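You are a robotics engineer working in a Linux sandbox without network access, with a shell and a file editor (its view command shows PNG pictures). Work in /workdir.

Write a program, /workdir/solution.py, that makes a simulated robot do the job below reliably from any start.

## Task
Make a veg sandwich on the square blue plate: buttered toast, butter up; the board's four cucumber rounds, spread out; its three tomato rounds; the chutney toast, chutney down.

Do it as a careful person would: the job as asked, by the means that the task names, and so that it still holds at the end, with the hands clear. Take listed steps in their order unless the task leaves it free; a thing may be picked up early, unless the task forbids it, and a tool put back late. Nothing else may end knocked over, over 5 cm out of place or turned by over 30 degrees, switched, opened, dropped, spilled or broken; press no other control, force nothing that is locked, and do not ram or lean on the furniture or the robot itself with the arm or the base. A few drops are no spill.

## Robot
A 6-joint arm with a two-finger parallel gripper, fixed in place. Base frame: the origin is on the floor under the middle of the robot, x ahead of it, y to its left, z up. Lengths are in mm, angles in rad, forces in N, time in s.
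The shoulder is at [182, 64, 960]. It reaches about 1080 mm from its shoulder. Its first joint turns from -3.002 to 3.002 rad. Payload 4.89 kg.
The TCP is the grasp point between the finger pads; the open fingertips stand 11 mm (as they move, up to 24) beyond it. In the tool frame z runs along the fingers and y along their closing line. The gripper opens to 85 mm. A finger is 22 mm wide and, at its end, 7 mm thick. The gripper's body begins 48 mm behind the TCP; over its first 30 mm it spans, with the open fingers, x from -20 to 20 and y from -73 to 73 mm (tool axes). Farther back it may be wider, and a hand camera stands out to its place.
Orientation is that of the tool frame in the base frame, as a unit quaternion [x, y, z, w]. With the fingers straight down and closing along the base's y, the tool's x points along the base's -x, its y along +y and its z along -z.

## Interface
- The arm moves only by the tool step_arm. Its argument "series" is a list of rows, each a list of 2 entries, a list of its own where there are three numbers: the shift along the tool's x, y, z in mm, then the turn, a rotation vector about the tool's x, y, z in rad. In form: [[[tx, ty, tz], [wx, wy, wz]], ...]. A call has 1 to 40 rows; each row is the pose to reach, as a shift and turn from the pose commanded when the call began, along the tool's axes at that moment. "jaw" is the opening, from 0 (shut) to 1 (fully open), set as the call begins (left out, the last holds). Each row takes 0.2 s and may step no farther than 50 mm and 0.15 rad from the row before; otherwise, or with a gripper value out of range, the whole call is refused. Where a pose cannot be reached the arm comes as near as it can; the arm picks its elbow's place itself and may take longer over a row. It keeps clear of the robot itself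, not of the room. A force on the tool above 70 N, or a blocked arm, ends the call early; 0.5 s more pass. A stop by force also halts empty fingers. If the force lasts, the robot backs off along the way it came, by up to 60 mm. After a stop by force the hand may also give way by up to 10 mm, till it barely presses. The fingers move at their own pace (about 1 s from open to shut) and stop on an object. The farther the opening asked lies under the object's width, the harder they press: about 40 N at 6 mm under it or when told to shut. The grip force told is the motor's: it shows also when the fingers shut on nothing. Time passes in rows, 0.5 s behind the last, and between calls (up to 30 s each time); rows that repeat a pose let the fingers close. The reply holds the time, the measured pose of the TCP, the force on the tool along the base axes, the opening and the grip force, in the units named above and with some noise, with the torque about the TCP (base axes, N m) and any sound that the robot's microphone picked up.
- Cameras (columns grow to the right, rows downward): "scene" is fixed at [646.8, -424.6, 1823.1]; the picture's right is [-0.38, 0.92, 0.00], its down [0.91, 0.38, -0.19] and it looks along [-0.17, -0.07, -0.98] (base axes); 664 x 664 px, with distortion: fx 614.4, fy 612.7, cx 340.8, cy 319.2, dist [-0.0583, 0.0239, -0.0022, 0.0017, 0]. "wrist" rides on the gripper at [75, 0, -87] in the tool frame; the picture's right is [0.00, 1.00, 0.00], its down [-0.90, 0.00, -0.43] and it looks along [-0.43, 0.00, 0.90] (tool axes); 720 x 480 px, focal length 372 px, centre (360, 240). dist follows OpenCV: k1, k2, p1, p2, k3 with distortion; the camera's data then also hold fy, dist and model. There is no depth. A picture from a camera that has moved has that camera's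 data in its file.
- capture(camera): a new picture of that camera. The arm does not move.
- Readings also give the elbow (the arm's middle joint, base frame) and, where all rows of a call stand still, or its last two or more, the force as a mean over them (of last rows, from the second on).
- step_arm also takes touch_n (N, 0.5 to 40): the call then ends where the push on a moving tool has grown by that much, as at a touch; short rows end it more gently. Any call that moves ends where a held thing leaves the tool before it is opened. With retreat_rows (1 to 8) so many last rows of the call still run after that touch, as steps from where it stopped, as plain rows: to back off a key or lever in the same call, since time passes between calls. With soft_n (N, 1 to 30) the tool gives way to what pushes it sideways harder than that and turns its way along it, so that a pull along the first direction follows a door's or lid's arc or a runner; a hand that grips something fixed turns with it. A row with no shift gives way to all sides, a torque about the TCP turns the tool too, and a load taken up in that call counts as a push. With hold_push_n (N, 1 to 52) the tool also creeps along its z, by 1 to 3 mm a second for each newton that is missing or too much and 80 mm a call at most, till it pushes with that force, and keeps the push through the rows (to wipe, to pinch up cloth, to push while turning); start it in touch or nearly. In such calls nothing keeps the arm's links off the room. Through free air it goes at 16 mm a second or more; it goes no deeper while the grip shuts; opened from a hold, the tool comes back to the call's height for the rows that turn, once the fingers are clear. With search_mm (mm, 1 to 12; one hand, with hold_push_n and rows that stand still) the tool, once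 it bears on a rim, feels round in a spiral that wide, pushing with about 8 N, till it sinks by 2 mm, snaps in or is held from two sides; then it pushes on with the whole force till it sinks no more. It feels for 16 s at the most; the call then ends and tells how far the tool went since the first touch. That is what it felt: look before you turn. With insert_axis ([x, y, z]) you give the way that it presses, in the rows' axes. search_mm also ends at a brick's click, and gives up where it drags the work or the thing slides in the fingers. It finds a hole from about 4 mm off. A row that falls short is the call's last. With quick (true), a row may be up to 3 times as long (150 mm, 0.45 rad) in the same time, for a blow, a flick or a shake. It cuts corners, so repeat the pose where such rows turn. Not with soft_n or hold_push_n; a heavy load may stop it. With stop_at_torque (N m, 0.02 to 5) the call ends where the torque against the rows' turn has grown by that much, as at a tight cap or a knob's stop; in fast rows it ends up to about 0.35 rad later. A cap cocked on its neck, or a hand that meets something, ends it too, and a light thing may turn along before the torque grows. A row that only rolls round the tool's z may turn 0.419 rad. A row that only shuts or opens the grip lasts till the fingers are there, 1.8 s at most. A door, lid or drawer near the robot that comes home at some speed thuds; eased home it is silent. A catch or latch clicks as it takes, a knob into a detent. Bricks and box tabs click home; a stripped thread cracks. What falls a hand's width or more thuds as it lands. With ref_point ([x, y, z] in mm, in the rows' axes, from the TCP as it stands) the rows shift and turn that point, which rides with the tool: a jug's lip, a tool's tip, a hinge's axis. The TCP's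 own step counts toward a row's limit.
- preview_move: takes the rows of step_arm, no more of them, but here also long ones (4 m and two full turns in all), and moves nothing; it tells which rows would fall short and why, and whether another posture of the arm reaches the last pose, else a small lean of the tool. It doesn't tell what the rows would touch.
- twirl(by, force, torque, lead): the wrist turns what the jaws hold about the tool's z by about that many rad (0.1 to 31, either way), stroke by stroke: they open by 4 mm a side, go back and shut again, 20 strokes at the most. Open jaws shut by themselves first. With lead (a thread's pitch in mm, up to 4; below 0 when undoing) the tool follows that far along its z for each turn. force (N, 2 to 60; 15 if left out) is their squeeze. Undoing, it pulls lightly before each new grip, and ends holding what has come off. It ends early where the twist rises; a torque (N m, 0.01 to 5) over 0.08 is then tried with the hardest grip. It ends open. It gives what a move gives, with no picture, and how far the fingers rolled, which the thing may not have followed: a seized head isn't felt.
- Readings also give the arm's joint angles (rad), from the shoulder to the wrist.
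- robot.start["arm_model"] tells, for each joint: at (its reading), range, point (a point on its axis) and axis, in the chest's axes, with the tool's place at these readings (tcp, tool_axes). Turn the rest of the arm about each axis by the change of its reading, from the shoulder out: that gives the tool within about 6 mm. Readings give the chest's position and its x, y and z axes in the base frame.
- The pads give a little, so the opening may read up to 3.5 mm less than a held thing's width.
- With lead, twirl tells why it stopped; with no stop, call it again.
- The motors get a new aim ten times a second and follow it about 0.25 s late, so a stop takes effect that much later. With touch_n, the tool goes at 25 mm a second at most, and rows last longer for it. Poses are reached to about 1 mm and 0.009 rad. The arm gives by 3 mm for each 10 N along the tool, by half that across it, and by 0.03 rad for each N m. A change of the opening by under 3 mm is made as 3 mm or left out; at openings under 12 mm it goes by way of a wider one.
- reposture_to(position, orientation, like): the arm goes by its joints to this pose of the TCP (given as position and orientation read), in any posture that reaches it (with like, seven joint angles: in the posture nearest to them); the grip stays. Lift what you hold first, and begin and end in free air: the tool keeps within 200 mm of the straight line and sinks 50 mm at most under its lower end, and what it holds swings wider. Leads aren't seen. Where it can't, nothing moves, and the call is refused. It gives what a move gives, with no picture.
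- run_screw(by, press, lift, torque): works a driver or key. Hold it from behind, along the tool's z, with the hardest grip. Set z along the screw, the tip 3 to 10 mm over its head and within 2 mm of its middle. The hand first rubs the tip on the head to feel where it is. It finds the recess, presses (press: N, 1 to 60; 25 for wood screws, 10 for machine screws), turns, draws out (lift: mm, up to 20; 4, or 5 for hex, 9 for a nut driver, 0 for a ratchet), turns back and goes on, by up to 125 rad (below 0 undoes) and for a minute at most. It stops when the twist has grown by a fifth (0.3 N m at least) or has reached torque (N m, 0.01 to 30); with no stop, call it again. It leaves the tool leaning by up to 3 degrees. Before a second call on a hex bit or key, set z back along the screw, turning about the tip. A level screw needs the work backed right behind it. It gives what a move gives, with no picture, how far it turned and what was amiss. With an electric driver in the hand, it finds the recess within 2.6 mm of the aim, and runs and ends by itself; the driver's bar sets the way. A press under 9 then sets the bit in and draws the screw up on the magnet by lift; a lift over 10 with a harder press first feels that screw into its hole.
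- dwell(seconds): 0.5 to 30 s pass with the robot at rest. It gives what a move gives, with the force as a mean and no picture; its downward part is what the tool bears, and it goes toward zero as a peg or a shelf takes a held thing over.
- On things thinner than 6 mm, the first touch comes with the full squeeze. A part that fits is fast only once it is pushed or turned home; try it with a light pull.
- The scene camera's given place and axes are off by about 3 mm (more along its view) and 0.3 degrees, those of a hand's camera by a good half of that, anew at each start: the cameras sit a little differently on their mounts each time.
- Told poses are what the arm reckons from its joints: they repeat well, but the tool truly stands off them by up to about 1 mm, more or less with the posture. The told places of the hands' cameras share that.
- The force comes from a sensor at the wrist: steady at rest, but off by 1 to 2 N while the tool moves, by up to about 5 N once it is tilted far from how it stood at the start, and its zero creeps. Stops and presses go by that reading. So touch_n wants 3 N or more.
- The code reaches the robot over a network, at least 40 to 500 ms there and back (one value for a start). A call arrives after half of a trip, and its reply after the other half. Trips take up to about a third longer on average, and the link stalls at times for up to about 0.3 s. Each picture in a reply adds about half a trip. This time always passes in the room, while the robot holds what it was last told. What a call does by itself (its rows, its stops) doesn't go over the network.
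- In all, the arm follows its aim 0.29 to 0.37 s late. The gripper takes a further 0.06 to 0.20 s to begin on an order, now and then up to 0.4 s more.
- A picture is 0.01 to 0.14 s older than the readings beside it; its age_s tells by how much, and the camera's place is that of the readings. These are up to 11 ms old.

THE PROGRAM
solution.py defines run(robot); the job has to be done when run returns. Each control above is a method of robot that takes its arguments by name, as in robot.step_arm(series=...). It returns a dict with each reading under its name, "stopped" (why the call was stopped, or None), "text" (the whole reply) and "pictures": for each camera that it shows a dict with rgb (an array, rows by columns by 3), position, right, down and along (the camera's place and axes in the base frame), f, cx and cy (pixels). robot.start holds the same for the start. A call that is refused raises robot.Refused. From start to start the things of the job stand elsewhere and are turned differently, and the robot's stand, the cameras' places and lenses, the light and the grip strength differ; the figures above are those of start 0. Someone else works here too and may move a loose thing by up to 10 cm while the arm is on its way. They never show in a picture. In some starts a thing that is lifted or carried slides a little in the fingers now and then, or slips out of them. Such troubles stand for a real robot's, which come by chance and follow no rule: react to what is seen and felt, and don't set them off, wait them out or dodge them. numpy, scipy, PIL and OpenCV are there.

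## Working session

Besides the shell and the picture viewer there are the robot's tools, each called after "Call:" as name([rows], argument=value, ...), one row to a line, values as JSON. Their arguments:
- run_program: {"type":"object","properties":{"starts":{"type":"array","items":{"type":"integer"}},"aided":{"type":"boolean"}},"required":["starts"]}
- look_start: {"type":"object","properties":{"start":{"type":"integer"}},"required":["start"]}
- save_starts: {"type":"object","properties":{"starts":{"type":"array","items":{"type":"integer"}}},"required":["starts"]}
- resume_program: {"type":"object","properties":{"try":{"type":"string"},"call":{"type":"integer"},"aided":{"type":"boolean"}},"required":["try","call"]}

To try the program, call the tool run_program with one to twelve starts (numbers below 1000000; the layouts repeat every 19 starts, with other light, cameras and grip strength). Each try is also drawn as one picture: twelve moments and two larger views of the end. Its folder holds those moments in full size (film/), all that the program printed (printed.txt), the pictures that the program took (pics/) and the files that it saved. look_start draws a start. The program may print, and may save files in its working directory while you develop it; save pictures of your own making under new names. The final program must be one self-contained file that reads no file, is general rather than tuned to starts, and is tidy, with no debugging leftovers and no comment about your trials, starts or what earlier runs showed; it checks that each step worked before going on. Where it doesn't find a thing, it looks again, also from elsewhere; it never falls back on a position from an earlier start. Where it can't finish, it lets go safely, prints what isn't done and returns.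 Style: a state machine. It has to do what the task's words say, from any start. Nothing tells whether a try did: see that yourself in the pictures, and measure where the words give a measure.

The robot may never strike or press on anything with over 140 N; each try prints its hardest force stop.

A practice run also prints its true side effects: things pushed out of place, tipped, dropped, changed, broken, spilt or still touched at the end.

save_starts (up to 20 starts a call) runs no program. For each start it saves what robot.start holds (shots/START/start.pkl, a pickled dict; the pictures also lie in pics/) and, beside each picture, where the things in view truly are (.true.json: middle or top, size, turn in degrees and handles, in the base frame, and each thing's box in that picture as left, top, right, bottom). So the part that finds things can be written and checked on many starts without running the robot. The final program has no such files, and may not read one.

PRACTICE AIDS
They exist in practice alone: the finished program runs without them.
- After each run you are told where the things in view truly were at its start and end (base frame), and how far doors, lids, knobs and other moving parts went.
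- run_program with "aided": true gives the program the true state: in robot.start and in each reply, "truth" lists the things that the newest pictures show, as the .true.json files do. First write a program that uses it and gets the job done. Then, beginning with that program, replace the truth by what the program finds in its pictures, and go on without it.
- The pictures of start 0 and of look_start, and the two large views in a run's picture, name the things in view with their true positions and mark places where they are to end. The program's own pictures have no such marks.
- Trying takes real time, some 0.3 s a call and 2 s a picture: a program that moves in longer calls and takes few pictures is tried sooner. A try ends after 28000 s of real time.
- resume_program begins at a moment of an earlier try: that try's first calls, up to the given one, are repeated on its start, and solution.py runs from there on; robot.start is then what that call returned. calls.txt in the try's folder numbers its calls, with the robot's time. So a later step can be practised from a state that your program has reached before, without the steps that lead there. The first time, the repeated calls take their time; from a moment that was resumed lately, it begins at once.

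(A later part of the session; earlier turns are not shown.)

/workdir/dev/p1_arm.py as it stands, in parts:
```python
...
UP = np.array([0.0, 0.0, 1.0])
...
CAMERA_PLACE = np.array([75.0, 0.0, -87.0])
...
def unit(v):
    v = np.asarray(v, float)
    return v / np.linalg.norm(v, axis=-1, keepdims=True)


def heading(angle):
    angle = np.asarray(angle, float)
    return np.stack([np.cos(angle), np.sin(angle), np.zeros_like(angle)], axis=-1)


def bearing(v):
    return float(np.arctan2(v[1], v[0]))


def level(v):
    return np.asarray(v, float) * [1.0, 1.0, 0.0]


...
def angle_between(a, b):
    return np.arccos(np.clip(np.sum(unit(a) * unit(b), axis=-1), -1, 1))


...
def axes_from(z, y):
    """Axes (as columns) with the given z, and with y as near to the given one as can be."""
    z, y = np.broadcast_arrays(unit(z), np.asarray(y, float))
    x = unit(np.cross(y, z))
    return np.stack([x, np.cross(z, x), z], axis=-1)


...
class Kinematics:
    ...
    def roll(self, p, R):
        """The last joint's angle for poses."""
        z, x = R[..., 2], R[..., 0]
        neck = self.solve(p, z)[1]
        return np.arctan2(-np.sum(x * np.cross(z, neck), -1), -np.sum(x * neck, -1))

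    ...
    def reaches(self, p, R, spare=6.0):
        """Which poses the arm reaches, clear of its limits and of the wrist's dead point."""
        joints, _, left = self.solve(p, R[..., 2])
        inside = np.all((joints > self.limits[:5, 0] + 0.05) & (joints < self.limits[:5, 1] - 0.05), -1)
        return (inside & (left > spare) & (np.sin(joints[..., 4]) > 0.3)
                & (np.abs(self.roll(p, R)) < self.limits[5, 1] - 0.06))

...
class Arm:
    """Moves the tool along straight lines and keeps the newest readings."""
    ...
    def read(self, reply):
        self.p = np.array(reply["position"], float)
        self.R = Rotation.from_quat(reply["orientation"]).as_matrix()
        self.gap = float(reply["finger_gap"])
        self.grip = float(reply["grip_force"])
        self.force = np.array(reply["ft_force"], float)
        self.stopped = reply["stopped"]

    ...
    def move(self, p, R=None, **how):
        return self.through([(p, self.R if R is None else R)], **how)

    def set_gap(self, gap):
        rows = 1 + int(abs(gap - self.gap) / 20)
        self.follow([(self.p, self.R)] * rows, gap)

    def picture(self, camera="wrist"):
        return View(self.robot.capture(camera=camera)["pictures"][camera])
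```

View /workdir/runs/003_start0/film.png

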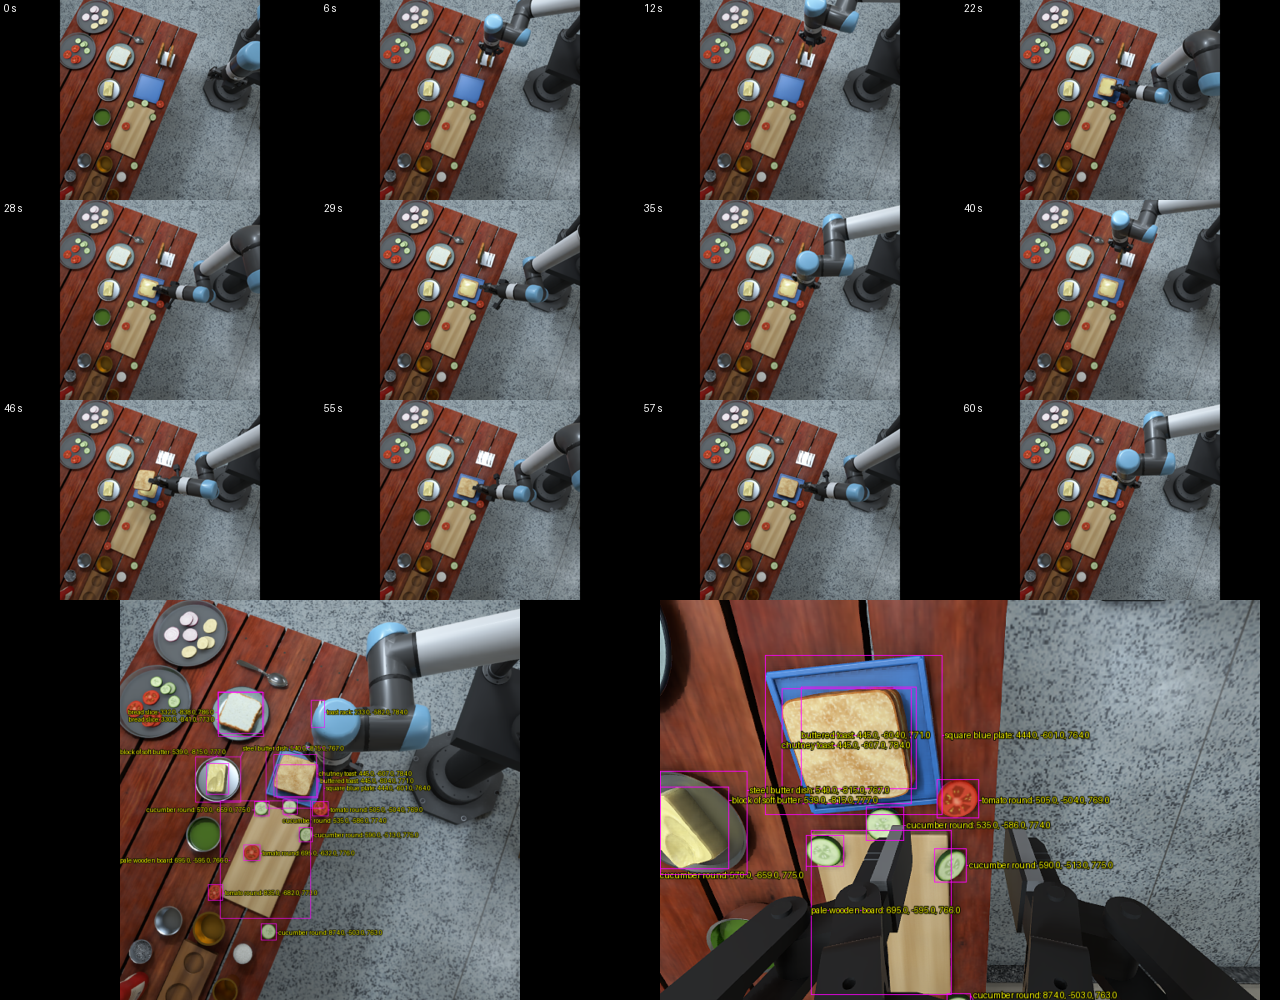

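```bash
cd /workdir
cat > dev/p2_view.py <<'EOF'


# ------------------------------------------------------------------- cameras

class View:
    """A picture with its camera's geometry."""

    def __init__(self, picture):
        self.rgb = np.asarray(picture["rgb"])
        self.place = np.array(picture["position"], float)
        self.axes = np.array([picture["right"], picture["down"], picture["along"]], float)
        self.matrix = np.array([[picture["f"], 0, picture["cx"]],
                                [0, picture.get("fy", picture["f"]), picture["cy"]], [0, 0, 1]], float)
        self.dist = np.array(picture.get("dist", np.zeros(5)), float)

    def project(self, points):
        q = (np.asarray(points, float) - self.place) @ self.axes.T
        depth = np.maximum(q[..., 2], 1.0)
        x, y = np.clip(q[..., 0] / depth, -2, 2), np.clip(q[..., 1] / depth, -2, 2)
        k1, k2, p1, p2, k3 = self.dist
        r2 = x * x + y * y
        radial = 1 + r2 * (k1 + r2 * (k2 + r2 * k3))
        u = x * radial + 2 * p1 * x * y + p2 * (r2 + 2 * x * x)
        v = y * radial + p1 * (r2 + 2 * y * y) + 2 * p2 * x * y
        return np.stack([u, v], -1) * self.matrix.diagonal()[:2] + self.matrix[:2, 2] - 0.5

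    def rays(self, pixels):
        pixels = np.asarray(pixels, float) + 0.5
        xy = cv2.undistortPoints(pixels.reshape(-1, 1, 2), self.matrix, self.dist).reshape(-1, 2)
        return unit(np.column_stack([xy, np.ones(len(xy))]) @ self.axes).reshape(*pixels.shape[:-1], 3)

    def on_plane(self, pixels, height):
        rays = self.rays(pixels)
        return self.place + rays * ((height - self.place[2]) / np.minimum(rays[..., 2:], -0.05))


def viewpoint(arm, target, eye):
    """The handiest tool pose that has the hand camera at eye and the target clear of the fingers."""
    outward = bearing(eye - arm.kin.base)
    leans = [(0.0, 0.0)] + list(itertools.product((0.2, 0.4, 0.6), np.arange(8) * np.pi / 4))
    z = np.array([heading(outward + way) * np.sin(lean) - UP * np.cos(lean) for lean, way in leans])
    R = axes_from(z[:, None], heading(np.arange(36) * np.pi / 18)[None]).reshape(-1, 3, 3)
    p = eye - R @ CAMERA_PLACE
    sight = unit(target - eye) @ R
    aside = np.arcsin(sight[:, 1])
    ahead = np.arctan2(-sight[:, 0], sight[:, 2])
    good = arm.kin.reaches(p, R, spare=15) & (np.abs(aside) < 0.4) & (ahead > 0.15) & (ahead < 0.48)
    if not good.any():
        return None
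    rolling = np.abs(arm.kin.roll(p, R) - arm.kin.roll(arm.p, arm.R))
    cost = 1.5 * angle_between(R[..., 2], -UP) + np.abs(aside) + np.abs(ahead - 0.33) + 0.25 * rolling
    best = np.argmin(np.where(good, cost, np.inf))
    return p[best], R[best]
EOF
cat > dev/t_collect.py <<'EOF'
import pickle
def run(robot):
    arm=Arm(robot); data=[]
    T=robot.start['truth']
    N={t['name']:t for t in T}
    def look(tag,target,eye):
        pose=viewpoint(arm,np.array(target,float),np.array(eye,float))
        if pose is None: print('no pose',tag,target,eye); return
        hi=max(arm.p[2],pose[0][2])
        arm.move(*pose)
        if np.linalg.norm(arm.p-pose[0])>4 or arm.stopped: print('short',tag,pose[0],arm.p,arm.stopped)
        rep=robot.capture(camera='wrist')
        data.append(dict(tag=tag,target=target,pic=rep['pictures']['wrist'],truth=rep['truth'],p=arm.p,R=arm.R,gap=arm.gap))
    pc=np.array(N['square blue plate']['centre'])
    rack=(np.array(N['buttered toast']['centre'])+N['chutney toast']['centre'])/2
    n=heading(np.radians(N['buttered toast']['yaw']-90))
    if n@(rack-arm.kin.base)>0: n=-n
    look('rack_top',rack,rack+UP*290)
    look('rack_front',rack+UP*20,rack+UP*250+n*170)
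    look('rack_back',rack+UP*20,rack+UP*250-n*170)
    look('plate',pc,pc+UP*330-unit(level(pc-arm.kin.base))*60)
    look('plate2',pc,pc+UP*260+np.cross(UP,unit(level(pc-arm.kin.base)))*160)
    rounds=sorted([t for t in T if 'round' in t['name'] and abs(t['centre'][1]-pc[1])<220],key=lambda t:np.linalg.norm(t['centre']-pc))
    for t in rounds:
        c=np.array(t['centre']); out=unit(level(c-arm.kin.base)); side=np.cross(UP,out)
        back=max(50,np.linalg.norm(level(c-arm.kin.base))-860)
        for s in (-1,1):
            look(t['name'],c,c+UP*185-out*back+side*70*s)
    arm.move(arm.kin.base+unit(level(rack-arm.kin.base))*450+UP*100,axes_from(-UP,[0,1,0]))
    rep=robot.capture(camera='scene'); data.append(dict(tag='scene',pic=rep['pictures']['scene'],truth=rep['truth'],p=arm.p,R=arm.R))
    pickle.dump(data,open('data.pkl','wb'))
EOF
cat dev/p1_arm.py dev/p2_view.py dev/t_collect.py > solution.py
```

```text
(no output)
```

Call:
run_program(starts=[4,14,1,13,8], aided=true)

```text
start 4: the program ran to its end; ended at 78 s after 40 calls; force stops 0; side effects: none; picture: runs/004_start4/film.png
truly, at the start (base frame, mm): buttered toast middle [230.0, -463.0, 816.0], turned 179.0 degrees; cucumber round middle [886.0, -371.0, 763.0], turned 71.0 degrees; cucumber round middle [705.0, -530.0, 775.0], turned 68.0 degrees; cucumber round middle [517.0, -556.0, 763.0], turned -54.0 degrees; cucumber round middle [440.0, -396.0, 764.0], turned -133.0 degrees; tomato round middle [836.0, -558.0, 776.0], turned -75.0 degrees; tomato round middle [705.0, -368.0, 764.0], turned 127.0 degrees; tomato round middle [547.0, -472.0, 775.0], turned -42.0 degrees; chutney toast middle [229.0, -519.0, 816.0], turned 179.0 degrees; square blue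 plate middle [409.0, -467.0, 769.0], turned 86.0 degrees; toast rack middle [230.0, -491.0, 784.0], turned 179.0 degrees; steel chutney spoon middle [179.0, -738.0, 766.0], turned 84.0 degrees; bread slice middle [332.0, -738.0, 786.0]
truly, at the end (base frame, mm): buttered toast middle [230.0, -463.0, 816.0], turned 179.0 degrees; cucumber round middle [886.0, -371.0, 763.0], turned 71.0 degrees; cucumber round middle [705.0, -530.0, 775.0], turned 68.0 degrees; cucumber round middle [517.0, -556.0, 763.0], turned -54.0 degrees; cucumber round middle [440.0, -396.0, 764.0], turned -133.0 degrees; tomato round middle [836.0, -558.0, 776.0], turned -75.0 degrees; tomato round middle [705.0, -368.0, 764.0], turned 127.0 degrees; tomato round middle [547.0, -472.0, 775.0], turned -42.0 degrees; chutney toast middle [229.0, -519.0, 816.0], turned 179.0 degrees; square blue plate middle [409.0, -467.0, 769.0], turned 86.0 degrees; toast rack middle [230.0, -491.0, 784.0], turned 179.0 degrees; steel chutney spoon middle [179.0, -738.0, 766.0], turned 84.0 degrees; bread slice middle [332.0, -738.0, 786.0]; bread slice middle [330.0, -741.0, 773.0]; plate of spare bread middle [330.0, -740.0, 769.0], turned 40.0 degrees

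start 14: the program ran to its end; ended at 72 s after 36 calls; force stops 0; side effects: none; picture: runs/004_start14/film.png
truly, at the start (base frame, mm): buttered toast middle [282.0, -482.0, 816.0], turned 177.0 degrees; cucumber round middle [694.0, -452.0, 771.0], turned -134.0 degrees; cucumber round middle [846.0, -493.0, 773.0], turned 27.0 degrees; cucumber round middle [559.0, -602.0, 775.0], turned 13.0 degrees; tomato round middle [808.0, -610.0, 776.0], turned 115.0 degrees; tomato round middle [573.0, -485.0, 776.0], turned -110.0 degrees; tomato round middle [658.0, -573.0, 776.0], turned -87.0 degrees; chutney toast middle [280.0, -538.0, 816.0], turned 177.0 degrees; square blue plate middle [454.0, -511.0, 769.0], turned -97.0 degrees; toast rack middle [281.0, -510.0, 784.0], turned 177.0 degrees
truly, at the end (base frame, mm): buttered toast middle [282.0, -482.0, 816.0], turned 177.0 degrees; cucumber round middle [694.0, -452.0, 771.0], turned -134.0 degrees; cucumber round middle [846.0, -493.0, 773.0], turned 27.0 degrees; cucumber round middle [465.0, -453.0, 764.0], turned -34.0 degrees; cucumber round middle [559.0, -602.0, 775.0], turned 13.0 degrees; tomato round middle [808.0, -610.0, 776.0], turned 115.0 degrees; tomato round middle [573.0, -485.0, 776.0], turned -110.0 degrees; tomato round middle [658.0, -573.0, 776.0], turned -87.0 degrees; chutney toast middle [280.0, -538.0, 816.0], turned 177.0 degrees; square blue plate middle [454.0, -511.0, 769.0], turned -97.0 degrees; toast rack middle [281.0, -510.0, 784.0], turned 177.0 degrees

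start 1: the program ran to its end; ended at 70 s after 40 calls; force stops 0; side effects: none; picture: runs/004_start1/film.png
truly, at the start (base frame, mm): buttered toast middle [333.0, -634.0, 816.0], turned -178.0 degrees; cucumber round middle [772.0, -556.0, 775.0], turned -111.0 degrees; cucumber round middle [592.0, -663.0, 774.0], turned 89.0 degrees; cucumber round middle [511.0, -555.0, 769.0], turned -122.0 degrees; cucumber round middle [620.0, -547.0, 773.0], turned 96.0 degrees; tomato round middle [823.0, -721.0, 774.0], turned 20.0 degrees; tomato round middle [753.0, -672.0, 776.0], turned -85.0 degrees; tomato round middle [686.0, -635.0, 776.0], turned 175.0 degrees; chutney toast middle [335.0, -690.0, 816.0], turned -178.0 degrees; square blue plate middle [499.0, -641.0, 764.0], turned 179.0 degrees; toast rack middle [334.0, -662.0, 784.0], turned -178.0 degrees
truly, at the end (base frame, mm): buttered toast middle [333.0, -634.0, 816.0], turned -178.0 degrees; cucumber round middle [772.0, -556.0, 775.0], turned -111.0 degrees; cucumber round middle [592.0, -663.0, 774.0], turned 89.0 degrees; cucumber round middle [511.0, -555.0, 769.0], turned -122.0 degrees; cucumber round middle [620.0, -547.0, 773.0], turned 96.0 degrees; tomato round middle [823.0, -721.0, 774.0], turned 20.0 degrees; tomato round middle [753.0, -672.0, 776.0], turned -85.0 degrees; tomato round middle [686.0, -635.0, 776.0], turned 175.0 degrees; chutney toast middle [335.0, -690.0, 816.0], turned -178.0 degrees; square blue plate middle [499.0, -641.0, 764.0], turned 179.0 degrees; toast rack middle [334.0, -662.0, 784.0], turned -178.0 degrees

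start 13: the program ran to its end; ended at 84 s after 40 calls; force stops 0; side effects: none; picture: runs/004_start13/film.png
truly, at the start (base frame, mm): buttered toast middle [636.0, 508.0, 816.0], turned 9.0 degrees; cucumber round middle [42.0, 467.0, 775.0], turned 162.0 degrees; cucumber round middle [245.0, 589.0, 775.0], turned -156.0 degrees; cucumber round middle [220.0, 515.0, 775.0], turned -110.0 degrees; cucumber round middle [338.0, 462.0, 763.0], turned 12.0 degrees; tomato round middle [108.0, 551.0, 776.0], turned 153.0 degrees; tomato round middle [8.0, 618.0, 775.0], turned -83.0 degrees; tomato round middle [241.0, 432.0, 764.0], turned -5.0 degrees; chutney toast middle [627.0, 563.0, 816.0], turned 9.0 degrees; square blue plate middle [430.0, 547.0, 764.0], turned 3.0 degrees; pale wooden board middle [155.0, 545.0, 766.0], turned 0.0 degrees; brass bowl middle [-73.0, 600.0, 780.0], turned 0.0 degrees; steel bowl of green chutney middle [150.0, 722.0, 782.0], turned 180.0 degrees; small steel dip bowl middle [-100.0, 712.0, 778.0], turned 180.0 degrees
truly, at the end (base frame, mm): buttered toast middle [636.0, 508.0, 816.0], turned 9.0 degrees; cucumber round middle [42.0, 467.0, 775.0], turned 162.0 degrees; cucumber round middle [245.0, 589.0, 775.0], turned -156.0 degrees; cucumber round middle [220.0, 515.0, 775.0], turned -110.0 degrees; cucumber round middle [338.0, 462.0, 763.0], turned 12.0 degrees; tomato round middle [108.0, 551.0, 776.0], turned 153.0 degrees; tomato round middle [8.0, 618.0, 775.0], turned -83.0 degrees; tomato round middle [241.0, 432.0, 764.0], turned -5.0 degrees; chutney toast middle [627.0, 563.0, 816.0], turned 9.0 degrees; square blue plate middle [430.0, 547.0, 764.0], turned 3.0 degrees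; toast rack middle [631.0, 536.0, 784.0], turned 9.0 degrees; pale wooden board middle [155.0, 545.0, 766.0], turned 0.0 degrees

start 8: the program ran to its end; ended at 74 s after 40 calls; force stops 0; side effects: none; picture: runs/004_start8/film.png
truly, at the start (base frame, mm): buttered toast middle [316.0, -424.0, 816.0], turned 174.0 degrees; cucumber round middle [892.0, -432.0, 775.0], turned 89.0 degrees; cucumber round middle [551.0, -411.0, 768.0], turned 80.0 degrees; cucumber round middle [436.0, -375.0, 763.0], turned 154.0 degrees; cucumber round middle [686.0, -450.0, 775.0], turned 20.0 degrees; tomato round middle [778.0, -455.0, 776.0], turned 113.0 degrees; tomato round middle [856.0, -568.0, 776.0], turned 73.0 degrees; tomato round middle [697.0, -384.0, 764.0], turned -85.0 degrees; chutney toast middle [310.0, -480.0, 816.0], turned 174.0 degrees; square blue plate middle [500.0, -504.0, 764.0], turned -179.0 degrees; toast rack middle [313.0, -452.0, 784.0], turned 174.0 degrees; bread slice middle [382.0, -738.0, 786.0]; bread slice middle [380.0, -741.0, 773.0]; plate of spare bread middle [380.0, -740.0, 769.0], turned 40.0 degrees; steel chutney spoon middle [229.0, -738.0, 766.0], turned 84.0 degrees; block of soft butter middle [589.0, -715.0, 777.0]
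truly, at the end (base frame, mm): buttered toast middle [316.0, -424.0, 816.0], turned 174.0 degrees; cucumber round middle [892.0, -432.0, 775.0], turned 89.0 degrees; cucumber round middle [551.0, -411.0, 768.0], turned 80.0 degrees; cucumber round middle [436.0, -375.0, 763.0], turned 154.0 degrees; cucumber round middle [686.0, -450.0, 775.0], turned 20.0 degrees; tomato round middle [778.0, -455.0, 776.0], turned 113.0 degrees; tomato round middle [856.0, -568.0, 776.0], turned 73.0 degrees; tomato round middle [697.0, -384.0, 764.0], turned -85.0 degrees; chutney toast middle [310.0, -480.0, 816.0], turned 174.0 degrees; square blue plate middle [500.0, -504.0, 764.0], turned -179.0 degrees; toast rack middle [313.0, -452.0, 784.0], turned 174.0 degrees; steel chutney spoon middle [229.0, -738.0, 766.0], turned 84.0 degrees
```

```bash
cd /workdir; cat runs/004_*/printed.txt | cut -c1-200 | head; cat > dev/off.py <<'EOF'
import pickle,glob,sys,json,time
for f in sorted(glob.glob('/workdir/dev/p[0-9]_*.py')): exec(compile(open(f).read(),f,'exec'))
def load(pat):
    return pickle.load(open(sorted(glob.glob(f'/workdir/runs/{pat}/data.pkl'))[-1],'rb'))
def grid(ims,cols,path='/tmp/m.png',scale=1):
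    h=max(i.shape[0] for i in ims); w=max(i.shape[1] for i in ims)
    ims=[np.pad(i if i.ndim==3 else np.dstack([i]*3),((0,h-i.shape[0]),(0,w-i.shape[1]),(0,0))) for i in ims]
    while len(ims)%cols: ims.append(ims[0]*0)
    g=np.vstack([np.hstack(ims[i:i+cols]) for i in range(0,len(ims),cols)])
    if scale!=1: g=cv2.resize(g,None,fx=scale,fy=scale,interpolation=cv2.INTER_AREA if scale<1 else cv2.INTER_CUBIC)
    cv2.imwrite(path,g[...,::-1])
def crop(v,p,r,im=None):
    im=v.rgb if im is None else im
    u=np.round(v.project(p)).astype(int)
    return np.pad(im,((r,r),(r,r))+((0,0),)*(im.ndim-2))[max(u[1],0):u[1]+2*r,max(u[0],0):u[0]+2*r]
EOF
cat > /tmp/t.py <<'EOF'
exec(open('dev/off.py').read())
ims=[]
for s in (4,14):
    for d in load(f'004_start{s}'):
        if d['tag'] in('plate','plate2'): ims.append(crop(View(d['pic']),d['target'],160))
        if d['tag']=='plate':print([t for t in d['truth'] if 'blue' in t['name']])
for s in (4,14,1,13):
    for d in load(f'004_start{s}'):
        if d['tag'] in('rack_front','rack_back'): ims.append(crop(View(d['pic']),d['target'],160))
grid(ims,4)
EOF
python3 /tmp/t.py
```

```text
[{'name': 'square blue plate', 'centre': [409.0, -467.0, 769.0], 'size': [150.0, 150.0, 9.0], 'yaw': 86.0, 'tilt': 3, 'foot_top_z': [760.0, 777.0]}]
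[{'name': 'square blue plate', 'centre': [454.0, -511.0, 769.0], 'size': [150.0, 150.0, 9.0], 'yaw': -97.0, 'tilt': 4, 'foot_top_z': [760.0, 778.0]}]
```

View /tmp/m.png

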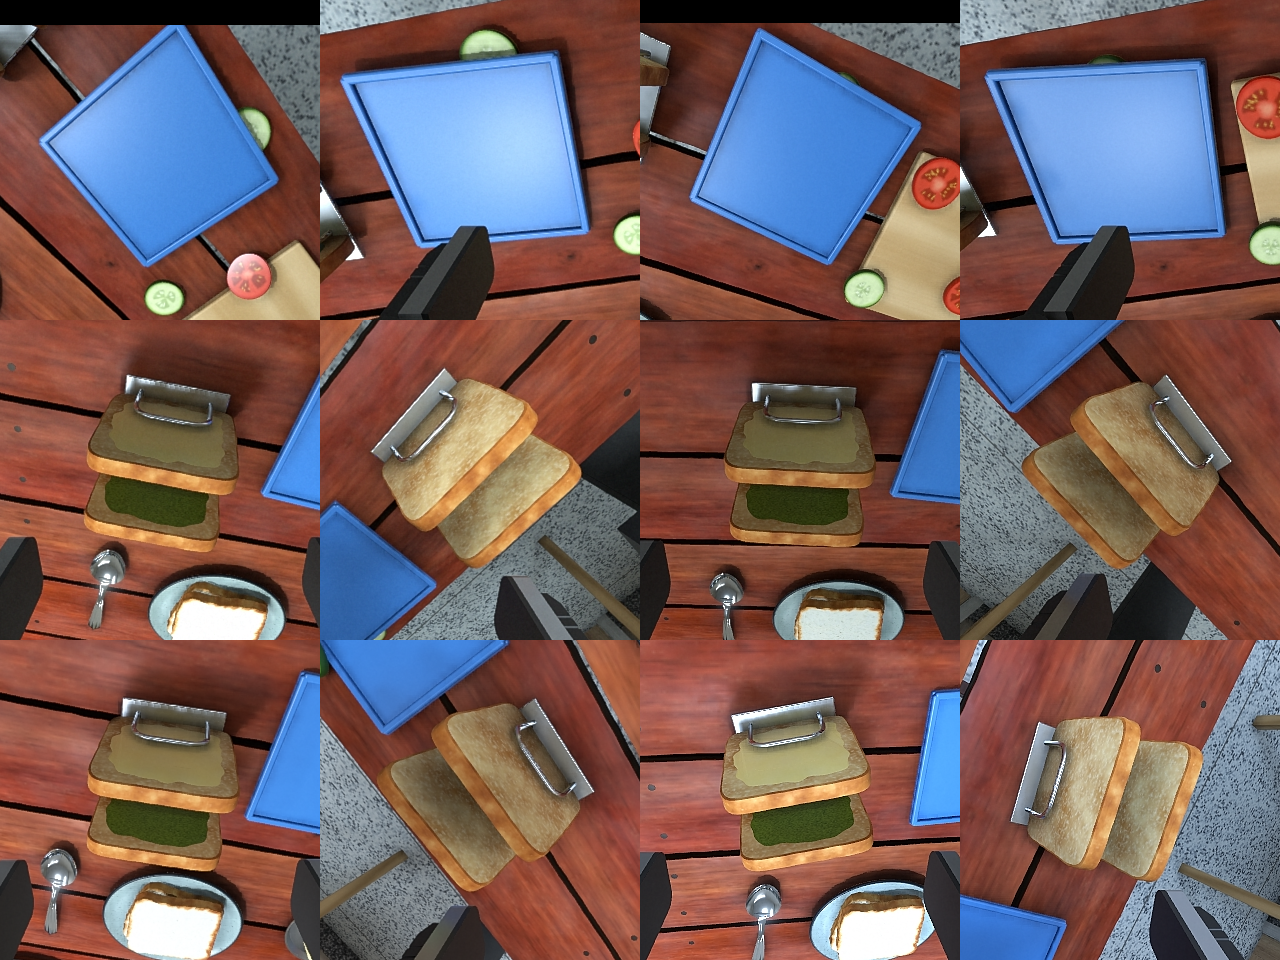

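```bash
cd /workdir && python3 - <<'EOF'
s=open('dev/t_collect.py').read()
s=s.replace("    arm.move(arm.kin.base+unit(level(rack","""    for kind,size in (('cucumber',41),('tomato',44)):
        for t in rounds:
            c=np.array(t['centre'])
            if kind in t['name'] and t['tilt']==0 and np.linalg.norm(level(c-arm.kin.base))<900 and c[2]>770:
                R=axes_from(-UP,np.cross(UP,c-arm.kin.base)); p=c+UP*(-3.5+22.3)
                arm.move(p+UP*60,R,gap=size+12); arm.move(p+UP*6,R); arm.move(p-UP*6,R,touch=3,shift=3); o=f'{kind} {t["size"]} touch {arm.p[2]}'
                arm.move(arm.p+UP*2.5,R)
                for g in (size+2,size-1,size+6,size-2,size+6,size-3.5):
                    arm.set_gap(g); o+=f' | {g}:{arm.gap} {arm.grip}N'
                arm.move(arm.p+UP*50,R); o+=f' up {arm.gap} {arm.grip}'
                rep=robot.capture(camera='wrist'); data.append(dict(tag='held',pic=rep['pictures']['wrist'],truth=rep['truth'],p=arm.p,R=arm.R,gap=arm.gap))
                arm.move(p+UP*2,R); arm.set_gap(size+8); arm.move(p+UP*80,R); print(o)
                break
    arm.move(arm.kin.base+unit(level(rack""")
open('dev/t_collect.py','w').write(s)
EOF
cat dev/p1_arm.py dev/p2_view.py dev/t_collect.py > solution.py
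```

```text
(no output)
```

Call:
run_program(starts=[19,22,30,35,36,34], aided=true)

```text
start 19: the program ran to its end; ended at 107 s after 70 calls; force stops 0; side effects: none; picture: runs/005_start19/film.png
truly, at the start (base frame, mm): buttered toast middle [231.0, -554.0, 816.0], turned -174.0 degrees; cucumber round middle [874.0, -503.0, 763.0], turned 37.0 degrees; cucumber round middle [570.0, -659.0, 775.0], turned 8.0 degrees; cucumber round middle [590.0, -513.0, 775.0], turned -154.0 degrees; cucumber round middle [535.0, -586.0, 774.0], turned 45.0 degrees; tomato round middle [835.0, -681.0, 773.0], turned -154.0 degrees; tomato round middle [695.0, -632.0, 776.0], turned -84.0 degrees; tomato round middle [505.0, -504.0, 769.0], turned 113.0 degrees; chutney toast middle [236.0, -610.0, 816.0], turned -174.0 degrees; square blue plate middle [444.0, -601.0, 764.0], turned -174.0 degrees; toast rack middle [233.0, -582.0, 784.0], turned -174.0 degrees
truly, at the end (base frame, mm): buttered toast middle [231.0, -554.0, 816.0], turned -174.0 degrees; cucumber round middle [874.0, -503.0, 763.0], turned 37.0 degrees; cucumber round middle [570.0, -660.0, 775.0], turned 8.0 degrees; cucumber round middle [589.0, -502.0, 771.0], turned -154.0 degrees; cucumber round middle [535.0, -586.0, 774.0], turned 45.0 degrees; tomato round middle [835.0, -682.0, 773.0], turned -154.0 degrees; tomato round middle [695.0, -631.0, 776.0], turned -84.0 degrees; tomato round middle [505.0, -504.0, 769.0], turned 113.0 degrees; chutney toast middle [236.0, -610.0, 816.0], turned -174.0 degrees; square blue plate middle [444.0, -601.0, 764.0], turned -174.0 degrees; toast rack middle [233.0, -582.0, 784.0], turned -174.0 degrees
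cucumber [41.0, 41.0, 7.0] touch 792.8 | 43:43.2 0.1N | 40:40.5 0.0N | 47:47.7 0.0N | 39:40.5 3.4N | 47:47.1 0.0N | 37.5:39.9 6.8N up 39.9 7.0
tomato [44.0, 44.0, 8.0] touch 792.4 | 46:46.5 0.1N | 43:43.2 0.1N | 50:50.4 0.2N | 42:42.9 0.8N | 50:49.5 0.1N | 40.5:41.1 2.7N up 41.1 2.4

start 22: the program ran to its end; ended at 102 s after 70 calls; force stops 0; side effects: sw tomato0 broken; picture: runs/005_start22/film.png
truly, at the start (base frame, mm): buttered toast middle [118.0, -464.0, 816.0], turned 176.0 degrees; cucumber round middle [729.0, -430.0, 775.0], turned -128.0 degrees; cucumber round middle [542.0, -550.0, 775.0], turned 63.0 degrees; cucumber round middle [537.0, -431.0, 775.0], turned 10.0 degrees; cucumber round middle [446.0, -458.0, 774.0], turned 171.0 degrees; tomato round middle [642.0, -534.0, 776.0], turned 163.0 degrees; tomato round middle [418.0, -545.0, 764.0], turned 170.0 degrees; tomato round middle [736.0, -574.0, 776.0], turned 88.0 degrees; chutney toast middle [114.0, -520.0, 816.0], turned 176.0 degrees; square blue plate middle [296.0, -468.0, 764.0], turned 2.0 degrees; pale wooden board middle [595.0, -495.0, 766.0], turned 180.0 degrees
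truly, at the end (base frame, mm): buttered toast middle [118.0, -464.0, 816.0], turned 176.0 degrees; cucumber round middle [729.0, -430.0, 775.0], turned -128.0 degrees; cucumber round middle [542.0, -550.0, 775.0], turned 63.0 degrees; cucumber round middle [537.0, -430.0, 775.0], turned 10.0 degrees; cucumber round middle [445.0, -458.0, 773.0], turned 172.0 degrees; tomato round middle [642.0, -533.0, 776.0], turned 163.0 degrees; tomato round middle [418.0, -545.0, 764.0], turned 170.0 degrees; tomato round middle [736.0, -574.0, 776.0], turned 88.0 degrees; chutney toast middle [114.0, -520.0, 816.0], turned 176.0 degrees; square blue plate middle [296.0, -468.0, 764.0], turned 2.0 degrees; toast rack middle [116.0, -492.0, 784.0], turned 176.0 degrees; steel chutney spoon middle [79.0, -738.0, 766.0], turned 84.0 degrees; bread slice middle [232.0, -738.0, 786.0]; bread slice middle [230.0, -741.0, 773.0]; plate of spare bread middle [230.0, -740.0, 769.0], turned 40.0 degrees
cucumber [40.0, 42.0, 7.0] touch 792.4 | 43:43.2 0.0N | 40:40.4 0.4N | 47:47.2 0.0N | 39:39.2 0.1N | 47:47.2 0.1N | 37.5:38.0 1.8N up 38.0 1.9
tomato [43.0, 45.0, 8.0] touch 792.0 | 46:45.6 0.0N | 43:43.2 1.7N | 50:50.0 0.0N | 42:42.0 4.0N | 50:49.6 0.0N | 40.5:40.8 0.1N up 40.8 0.1

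start 30: the program ran to its end; ended at 103 s after 70 calls; force stops 0; side effects: sw tomato0 broken; picture: runs/005_start30/film.png
truly, at the start (base frame, mm): buttered toast middle [139.0, -367.0, 816.0], turned 177.0 degrees; cucumber round middle [560.0, -411.0, 775.0], turned -172.0 degrees; cucumber round middle [750.0, -403.0, 771.0], turned -126.0 degrees; cucumber round middle [386.0, -349.0, 763.0], turned -126.0 degrees; cucumber round middle [515.0, -502.0, 775.0], turned -35.0 degrees; tomato round middle [670.0, -482.0, 776.0], turned 44.0 degrees; tomato round middle [400.0, -519.0, 769.0], turned -61.0 degrees; tomato round middle [509.0, -340.0, 764.0], turned 82.0 degrees; chutney toast middle [136.0, -423.0, 816.0], turned 177.0 degrees; square blue plate middle [307.0, -459.0, 764.0], turned -180.0 degrees; bread slice middle [232.0, -688.0, 786.0]; bread slice middle [230.0, -691.0, 773.0]; plate of spare bread middle [230.0, -690.0, 769.0], turned 40.0 degrees; block of soft butter middle [439.0, -665.0, 777.0]; toast rack middle [137.0, -395.0, 784.0], turned 177.0 degrees; steel butter dish middle [440.0, -665.0, 767.0], turned 0.0 degrees
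truly, at the end (base frame, mm): buttered toast middle [139.0, -367.0, 816.0], turned 177.0 degrees; cucumber round middle [560.0, -411.0, 775.0], turned -172.0 degrees; cucumber round middle [751.0, -403.0, 771.0], turned -126.0 degrees; cucumber round middle [386.0, -349.0, 763.0], turned -126.0 degrees; cucumber round middle [516.0, -501.0, 775.0], turned -36.0 degrees; tomato round middle [670.0, -481.0, 776.0], turned 45.0 degrees; tomato round middle [400.0, -519.0, 769.0], turned -61.0 degrees; tomato round middle [509.0, -340.0, 764.0], turned 82.0 degrees; chutney toast middle [136.0, -423.0, 816.0], turned 177.0 degrees; square blue plate middle [307.0, -459.0, 764.0], turned -180.0 degrees; toast rack middle [137.0, -395.0, 784.0], turned 177.0 degrees; steel chutney spoon middle [79.0, -688.0, 766.0], turned 84.0 degrees; bread slice middle [232.0, -688.0, 786.0]; bread slice middle [230.0, -691.0, 773.0]; plate of spare bread middle [230.0, -690.0, 769.0], turned 40.0 degrees
cucumber [40.0, 42.0, 7.0] touch 792.4 | 43:43.0 0.1N | 40:40.9 1.2N | 47:46.9 0.0N | 39:40.2 3.3N | 47:46.9 0.0N | 37.5:39.9 4.4N up 39.9 4.8
tomato [43.0, 45.0, 8.0] touch 791.7 | 46:46.5 0.0N | 43:43.8 0.0N | 50:50.4 0.1N | 42:42.3 0.0N | 50:50.4 0.0N | 40.5:40.2 0.0N up 40.2 0.1

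start 35: the program ran to its end; ended at 108 s after 70 calls; force stops 0; side effects: none; picture: runs/005_start35/film.png
truly, at the start (base frame, mm): buttered toast middle [142.0, -502.0, 816.0], turned 174.0 degrees; cucumber round middle [744.0, -436.0, 763.0], turned 113.0 degrees; cucumber round middle [742.0, -507.0, 775.0], turned -128.0 degrees; cucumber round middle [660.0, -432.0, 763.0], turned 67.0 degrees; cucumber round middle [589.0, -482.0, 775.0], turned 7.0 degrees; tomato round middle [442.0, -579.0, 773.0], turned -88.0 degrees; tomato round middle [363.0, -419.0, 764.0], turned 15.0 degrees; tomato round middle [668.0, -524.0, 776.0], turned 134.0 degrees; chutney toast middle [136.0, -558.0, 816.0], turned 174.0 degrees; square blue plate middle [326.0, -553.0, 764.0], turned 90.0 degrees
truly, at the end (base frame, mm): buttered toast middle [142.0, -502.0, 816.0], turned 174.0 degrees; cucumber round middle [744.0, -436.0, 763.0], turned 113.0 degrees; cucumber round middle [754.0, -507.0, 770.0], turned -132.0 degrees; cucumber round middle [660.0, -432.0, 763.0], turned 67.0 degrees; cucumber round middle [586.0, -480.0, 775.0], turned 7.0 degrees; tomato round middle [441.0, -579.0, 773.0], turned -88.0 degrees; tomato round middle [363.0, -419.0, 764.0], turned 15.0 degrees; tomato round middle [668.0, -525.0, 776.0], turned 134.0 degrees; chutney toast middle [136.0, -558.0, 816.0], turned 174.0 degrees; square blue plate middle [326.0, -553.0, 764.0], turned 90.0 degrees; toast rack middle [139.0, -530.0, 784.0], turned 174.0 degrees; steel chutney spoon middle [79.0, -788.0, 766.0], turned 84.0 degrees
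cucumber [40.0, 42.0, 7.0] touch 792.3 | 43:43.2 0.1N | 40:40.3 0.1N | 47:47.5 0.0N | 39:39.9 1.9N | 47:46.9 0.0N | 37.5:39.6 3.3N up 39.6 3.6
tomato [45.0, 43.0, 8.0] touch 791.9 | 46:45.9 0.1N | 43:43.2 0.1N | 50:50.2 0.1N | 42:42.2 0.8N | 50:50.5 0.2N | 40.5:41.6 2.2N up 41.6 1.8

start 36: the program ran to its end; ended at 109 s after 70 calls; force stops 0; side effects: none; picture: runs/005_start36/film.png
truly, at the start (base frame, mm): buttered toast middle [251.0, -459.0, 816.0], turned 153.0 degrees; cucumber round middle [825.0, -426.0, 775.0], turned 20.0 degrees; cucumber round middle [570.0, -447.0, 775.0], turned -179.0 degrees; cucumber round middle [387.0, -389.0, 769.0], turned 2.0 degrees; cucumber round middle [645.0, -439.0, 775.0], turned -123.0 degrees; tomato round middle [807.0, -547.0, 776.0], turned 59.0 degrees; tomato round middle [725.0, -566.0, 776.0], turned -127.0 degrees; tomato round middle [547.0, -516.0, 775.0], turned -138.0 degrees; chutney toast middle [225.0, -509.0, 816.0], turned 153.0 degrees; square blue plate middle [418.0, -474.0, 764.0], turned 27.0 degrees; steel chutney spoon middle [179.0, -738.0, 766.0], turned 84.0 degrees; toast rack middle [238.0, -484.0, 784.0], turned 153.0 degrees; bread slice middle [332.0, -738.0, 786.0]; bread slice middle [330.0, -741.0, 773.0]; plate of spare bread middle [330.0, -740.0, 769.0], turned 40.0 degrees; boiled potato slice middle [152.0, -948.0, 767.0], turned 83.0 degrees
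truly, at the end (base frame, mm): buttered toast middle [251.0, -459.0, 816.0], turned 153.0 degrees; cucumber round middle [825.0, -426.0, 775.0], turned 20.0 degrees; cucumber round middle [570.0, -446.0, 775.0], turned -178.0 degrees; cucumber round middle [387.0, -389.0, 769.0], turned 2.0 degrees; cucumber round middle [645.0, -439.0, 775.0], turned -123.0 degrees; tomato round middle [807.0, -547.0, 776.0], turned 59.0 degrees; tomato round middle [724.0, -565.0, 776.0], turned -126.0 degrees; tomato round middle [538.0, -516.0, 772.0], turned -140.0 degrees; chutney toast middle [225.0, -509.0, 816.0], turned 153.0 degrees; square blue plate middle [418.0, -474.0, 764.0], turned 27.0 degrees; toast rack middle [238.0, -484.0, 784.0], turned 153.0 degrees; steel chutney spoon middle [179.0, -738.0, 766.0], turned 84.0 degrees; bread slice middle [332.0, -738.0, 786.0]; bread slice middle [330.0, -741.0, 773.0]; plate of spare bread middle [330.0, -740.0, 769.0], turned 40.0 degrees
cucumber [41.0, 41.0, 7.0] touch 792.3 | 43:43.2 0.1N | 40:41.2 1.5N | 47:46.8 0.0N | 39:40.4 4.2N | 47:47.2 0.0N | 37.5:40.0 6.7N up 40.0 7.1
tomato [44.0, 44.0, 8.0] touch 792.0 | 46:46.4 0.0N | 43:43.6 0.2N | 50:50.9 0.0N | 42:42.0 2.6N | 50:49.9 0.1N | 40.5:41.5 4.1N up 41.5 4.5

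start 34: the program ran to its end; ended at 123 s after 70 calls; force stops 0; side effects: none; picture: runs/005_start34/film.png
truly, at the start (base frame, mm): buttered toast middle [153.0, -400.0, 816.0], turned -179.0 degrees; cucumber round middle [428.0, -507.0, 769.0], turned 45.0 degrees; cucumber round middle [544.0, -340.0, 763.0], turned 20.0 degrees; cucumber round middle [376.0, -360.0, 768.0], turned 6.0 degrees; cucumber round middle [462.0, -385.0, 775.0], turned -27.0 degrees; tomato round middle [739.0, -501.0, 776.0], turned 19.0 degrees; tomato round middle [641.0, -451.0, 776.0], turned 93.0 degrees; tomato round middle [660.0, -366.0, 776.0], turned 87.0 degrees; chutney toast middle [154.0, -456.0, 816.0], turned -179.0 degrees; square blue plate middle [340.0, -455.0, 764.0], turned 180.0 degrees; toast rack middle [154.0, -428.0, 784.0], turned -179.0 degrees; bread slice middle [232.0, -688.0, 786.0]; bread slice middle [230.0, -691.0, 773.0]; steel chutney spoon middle [79.0, -688.0, 766.0], turned 84.0 degrees; plate of spare bread middle [230.0, -690.0, 769.0], turned 40.0 degrees; block of soft butter middle [439.0, -665.0, 777.0]
truly, at the end (base frame, mm): buttered toast middle [153.0, -400.0, 816.0], turned -179.0 degrees; cucumber round middle [428.0, -507.0, 769.0], turned 45.0 degrees; cucumber round middle [544.0, -340.0, 763.0], turned 20.0 degrees; cucumber round middle [376.0, -360.0, 768.0], turned 6.0 degrees; cucumber round middle [462.0, -385.0, 775.0], turned -27.0 degrees; tomato round middle [739.0, -501.0, 776.0], turned 19.0 degrees; tomato round middle [641.0, -450.0, 776.0], turned 94.0 degrees; tomato round middle [660.0, -366.0, 776.0], turned 87.0 degrees; chutney toast middle [154.0, -456.0, 816.0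], turned -179.0 degrees; square blue plate middle [340.0, -455.0, 764.0], turned 180.0 degrees; toast rack middle [154.0, -428.0, 784.0], turned -179.0 degrees; bread slice middle [232.0, -688.0, 786.0]; steel chutney spoon middle [79.0, -688.0, 766.0], turned 84.0 degrees; bread slice middle [230.0, -691.0, 773.0]; plate of spare bread middle [230.0, -690.0, 769.0], turned 40.0 degrees
cucumber [40.0, 42.0, 7.0] touch 792.2 | 43:43.2 0.1N | 40:41.2 1.4N | 47:47.2 0.0N | 39:40.9 3.2N | 47:47.2 0.0N | 37.5:40.0 7.2N up 40.0 7.1
tomato [44.0, 44.0, 8.0] touch 791.7 | 46:46.4 0.1N | 43:43.6 0.1N | 50:50.4 0.0N | 42:42.8 0.4N | 50:49.7 0.0N | 40.5:39.6 0.1N up 41.2 2.0
```

Call:
save_starts(starts=[100,101,102,103,104,105,106,107,108,109,110,111,112,113,114,115,116,117,118,119])

```text
shots/100: start.pkl, pics/000_scene.true.json, pics/000_wrist.true.json
shots/101: start.pkl, pics/000_scene.true.json, pics/000_wrist.true.json
shots/102: start.pkl, pics/000_scene.true.json, pics/000_wrist.true.json
shots/103: start.pkl, pics/000_scene.true.json, pics/000_wrist.true.json
shots/104: start.pkl, pics/000_scene.true.json, pics/000_wrist.true.json
shots/105: start.pkl, pics/000_scene.true.json, pics/000_wrist.true.json
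shots/106: start.pkl, pics/000_scene.true.json, pics/000_wrist.true.json
shots/107: start.pkl, pics/000_scene.true.json, pics/000_wrist.true.json
shots/108: start.pkl, pics/000_scene.true.json, pics/000_wrist.true.json
shots/109: start.pkl, pics/000_scene.true.json, pics/000_wrist.true.json
shots/110: start.pkl, pics/000_scene.true.json, pics/000_wrist.true.json
shots/111: start.pkl, pics/000_scene.true.json, pics/000_wrist.true.json
shots/112: start.pkl, pics/000_scene.true.json, pics/000_wrist.true.json
shots/113: start.pkl, pics/000_scene.true.json, pics/000_wrist.true.json
shots/114: start.pkl, pics/000_scene.true.json, pics/000_wrist.true.json
shots/115: start.pkl, pics/000_scene.true.json, pics/000_wrist.true.json
shots/116: start.pkl, pics/000_scene.true.json, pics/000_wrist.true.json
shots/117: start.pkl, pics/000_scene.true.json, pics/000_wrist.true.json
shots/118: start.pkl, pics/000_scene.true.json, pics/000_wrist.true.json
shots/119: start.pkl, pics/000_scene.true.json, pics/000_wrist.true.json
```

```bash
cd /workdir
cat > /tmp/t.py <<'EOF'
exec(open('dev/off.py').read())
ims=[]
for s in (22,30,34):
    for d in load(f'005_start{s}'):
        if d['tag']=='held':
            ims.append(d['pic']['rgb'][190:440,210:510]); print(s,d['p'],d['gap'],[(t['name'],t['centre'],t['yaw'],t['tilt'],t['size']) for t in d['truth'] if 'round' in t['name'] and np.linalg.norm(d['p'][:2]-t['centre'][:2])<20], np.degrees(bearing(d['R'][:,1])).round())
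grid(ims[::2]+ims[1::2],3,scale=1.3)
EOF
python3 /tmp/t.py; tail -22 runs/005_start30/calls.txt | cut -c1-160
```

```text
22 [ 537.4 -430.8  844.8] 38.0 [('cucumber round', [537.0, -430.0, 826.0], 10.0, 0, [40.0, 42.0, 7.0])] 48.0
22 [ 641.2 -533.2  844.7] 40.8 [('tomato round', [642.0, -533.0, 776.0], 163.0, 0, [43.0, 45.0, 8.0])] 48.0
30 [ 514.9 -502.1  844.9] 39.9 [('cucumber round', [514.0, -502.0, 825.0], -35.0, 1, [40.0, 42.0, 7.0])] 42.0
30 [ 669.3 -481.6  843.8] 40.2 [('tomato round', [670.0, -481.0, 776.0], 45.0, 0, [43.0, 45.0, 8.0])] 52.0
34 [ 461.9 -384.7  844.2] 40.0 [('cucumber round', [462.0, -385.0, 825.0], -27.0, 1, [40.0, 42.0, 7.0])] 46.0
34 [ 641.6 -450.7  813.1] 41.2 [('tomato round', [641.0, -450.0, 795.0], 93.0, 0, [44.0, 44.0, 8.0])] 52.0
49 77.7 s step_arm
50 77.8 s capture
51 78.9 s step_arm
52 79.9 s step_arm
53 81.0 s step_arm
54 83.3 s step_arm
55 84.4 s step_arm
56 86.1 s step_arm
57 87.8 s step_arm
58 89.1 s step_arm
59 90.6 s step_arm
60 91.7 s step_arm
61 93.4 s step_arm
62 94.5 s step_arm
63 95.5 s step_arm
64 96.6 s step_arm
65 96.6 s capture
66 97.7 s step_arm
67 98.8 s step_arm
68 99.8 s step_arm
69 103.3 s step_arm
70 103.3 s capture
```

View /tmp/m.png

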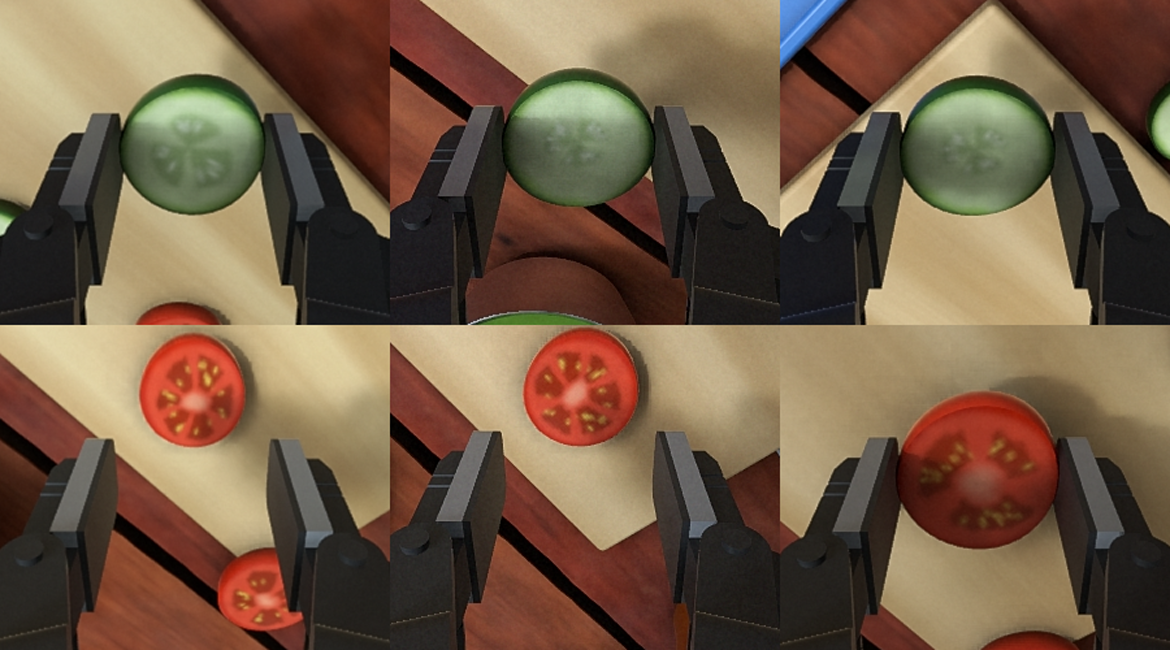

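```bash
cd /workdir && cat > dev/t_squeeze.py <<'EOF'
def run(robot):
    arm=Arm(robot)
    T=robot.start['truth']
    pc=[np.array(t['centre']) for t in T if 'blue' in t['name']][0]
    ts=[t for t in T if 'tomato' in t['name'] and abs(t['centre'][1]-pc[1])<220 and t['tilt']==0]
    cs=[t for t in T if 'cucumber' in t['name'] and abs(t['centre'][1]-pc[1])<220 and t['tilt']==0]
    out=[]
    for t,run_up in list(zip(ts,(3.3,10,3.3)))+[(cs[-1],3.3)]:
        c=np.array(t['centre']); y=unit(np.cross(UP,c-arm.kin.base)); a=bearing(y)-np.radians(t['yaw'])
        w=np.hypot(t['size'][0]*np.cos(a),t['size'][1]*np.sin(a))
        R=axes_from(-UP,y); p=c+UP*(-3.5+22.3)
        arm.move(p+UP*60,R,gap=w+8); arm.move(p+UP*6,R); arm.move(p-UP*6,R,touch=3,shift=3); z=arm.p[2]
        arm.move(arm.p+UP*3.2,R)
        o=f'{t["name"][:3]} {t["size"][:2]} w={w:.1f} up{arm.p[2]-z:.1f} run{run_up}'
        peak=0
        for s in (0.5,1,1.5,2,2.5,3,3.5,4,4.5,5,6,7,8):
            arm.set_gap(w-s+run_up); arm.set_gap(w-s); o+=f' |{s}:{w-arm.gap:.1f},{arm.grip}'
            peak=max(peak,arm.grip)
            if peak>1.5 and arm.grip<0.5: break
        arm.set_gap(w+8); arm.move(p+UP*60,R); out.append(o)
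    print('\n'.join(out))
EOF
cat dev/p1_arm.py dev/p2_view.py dev/t_squeeze.py > solution.py
```

```text
(no output)
```

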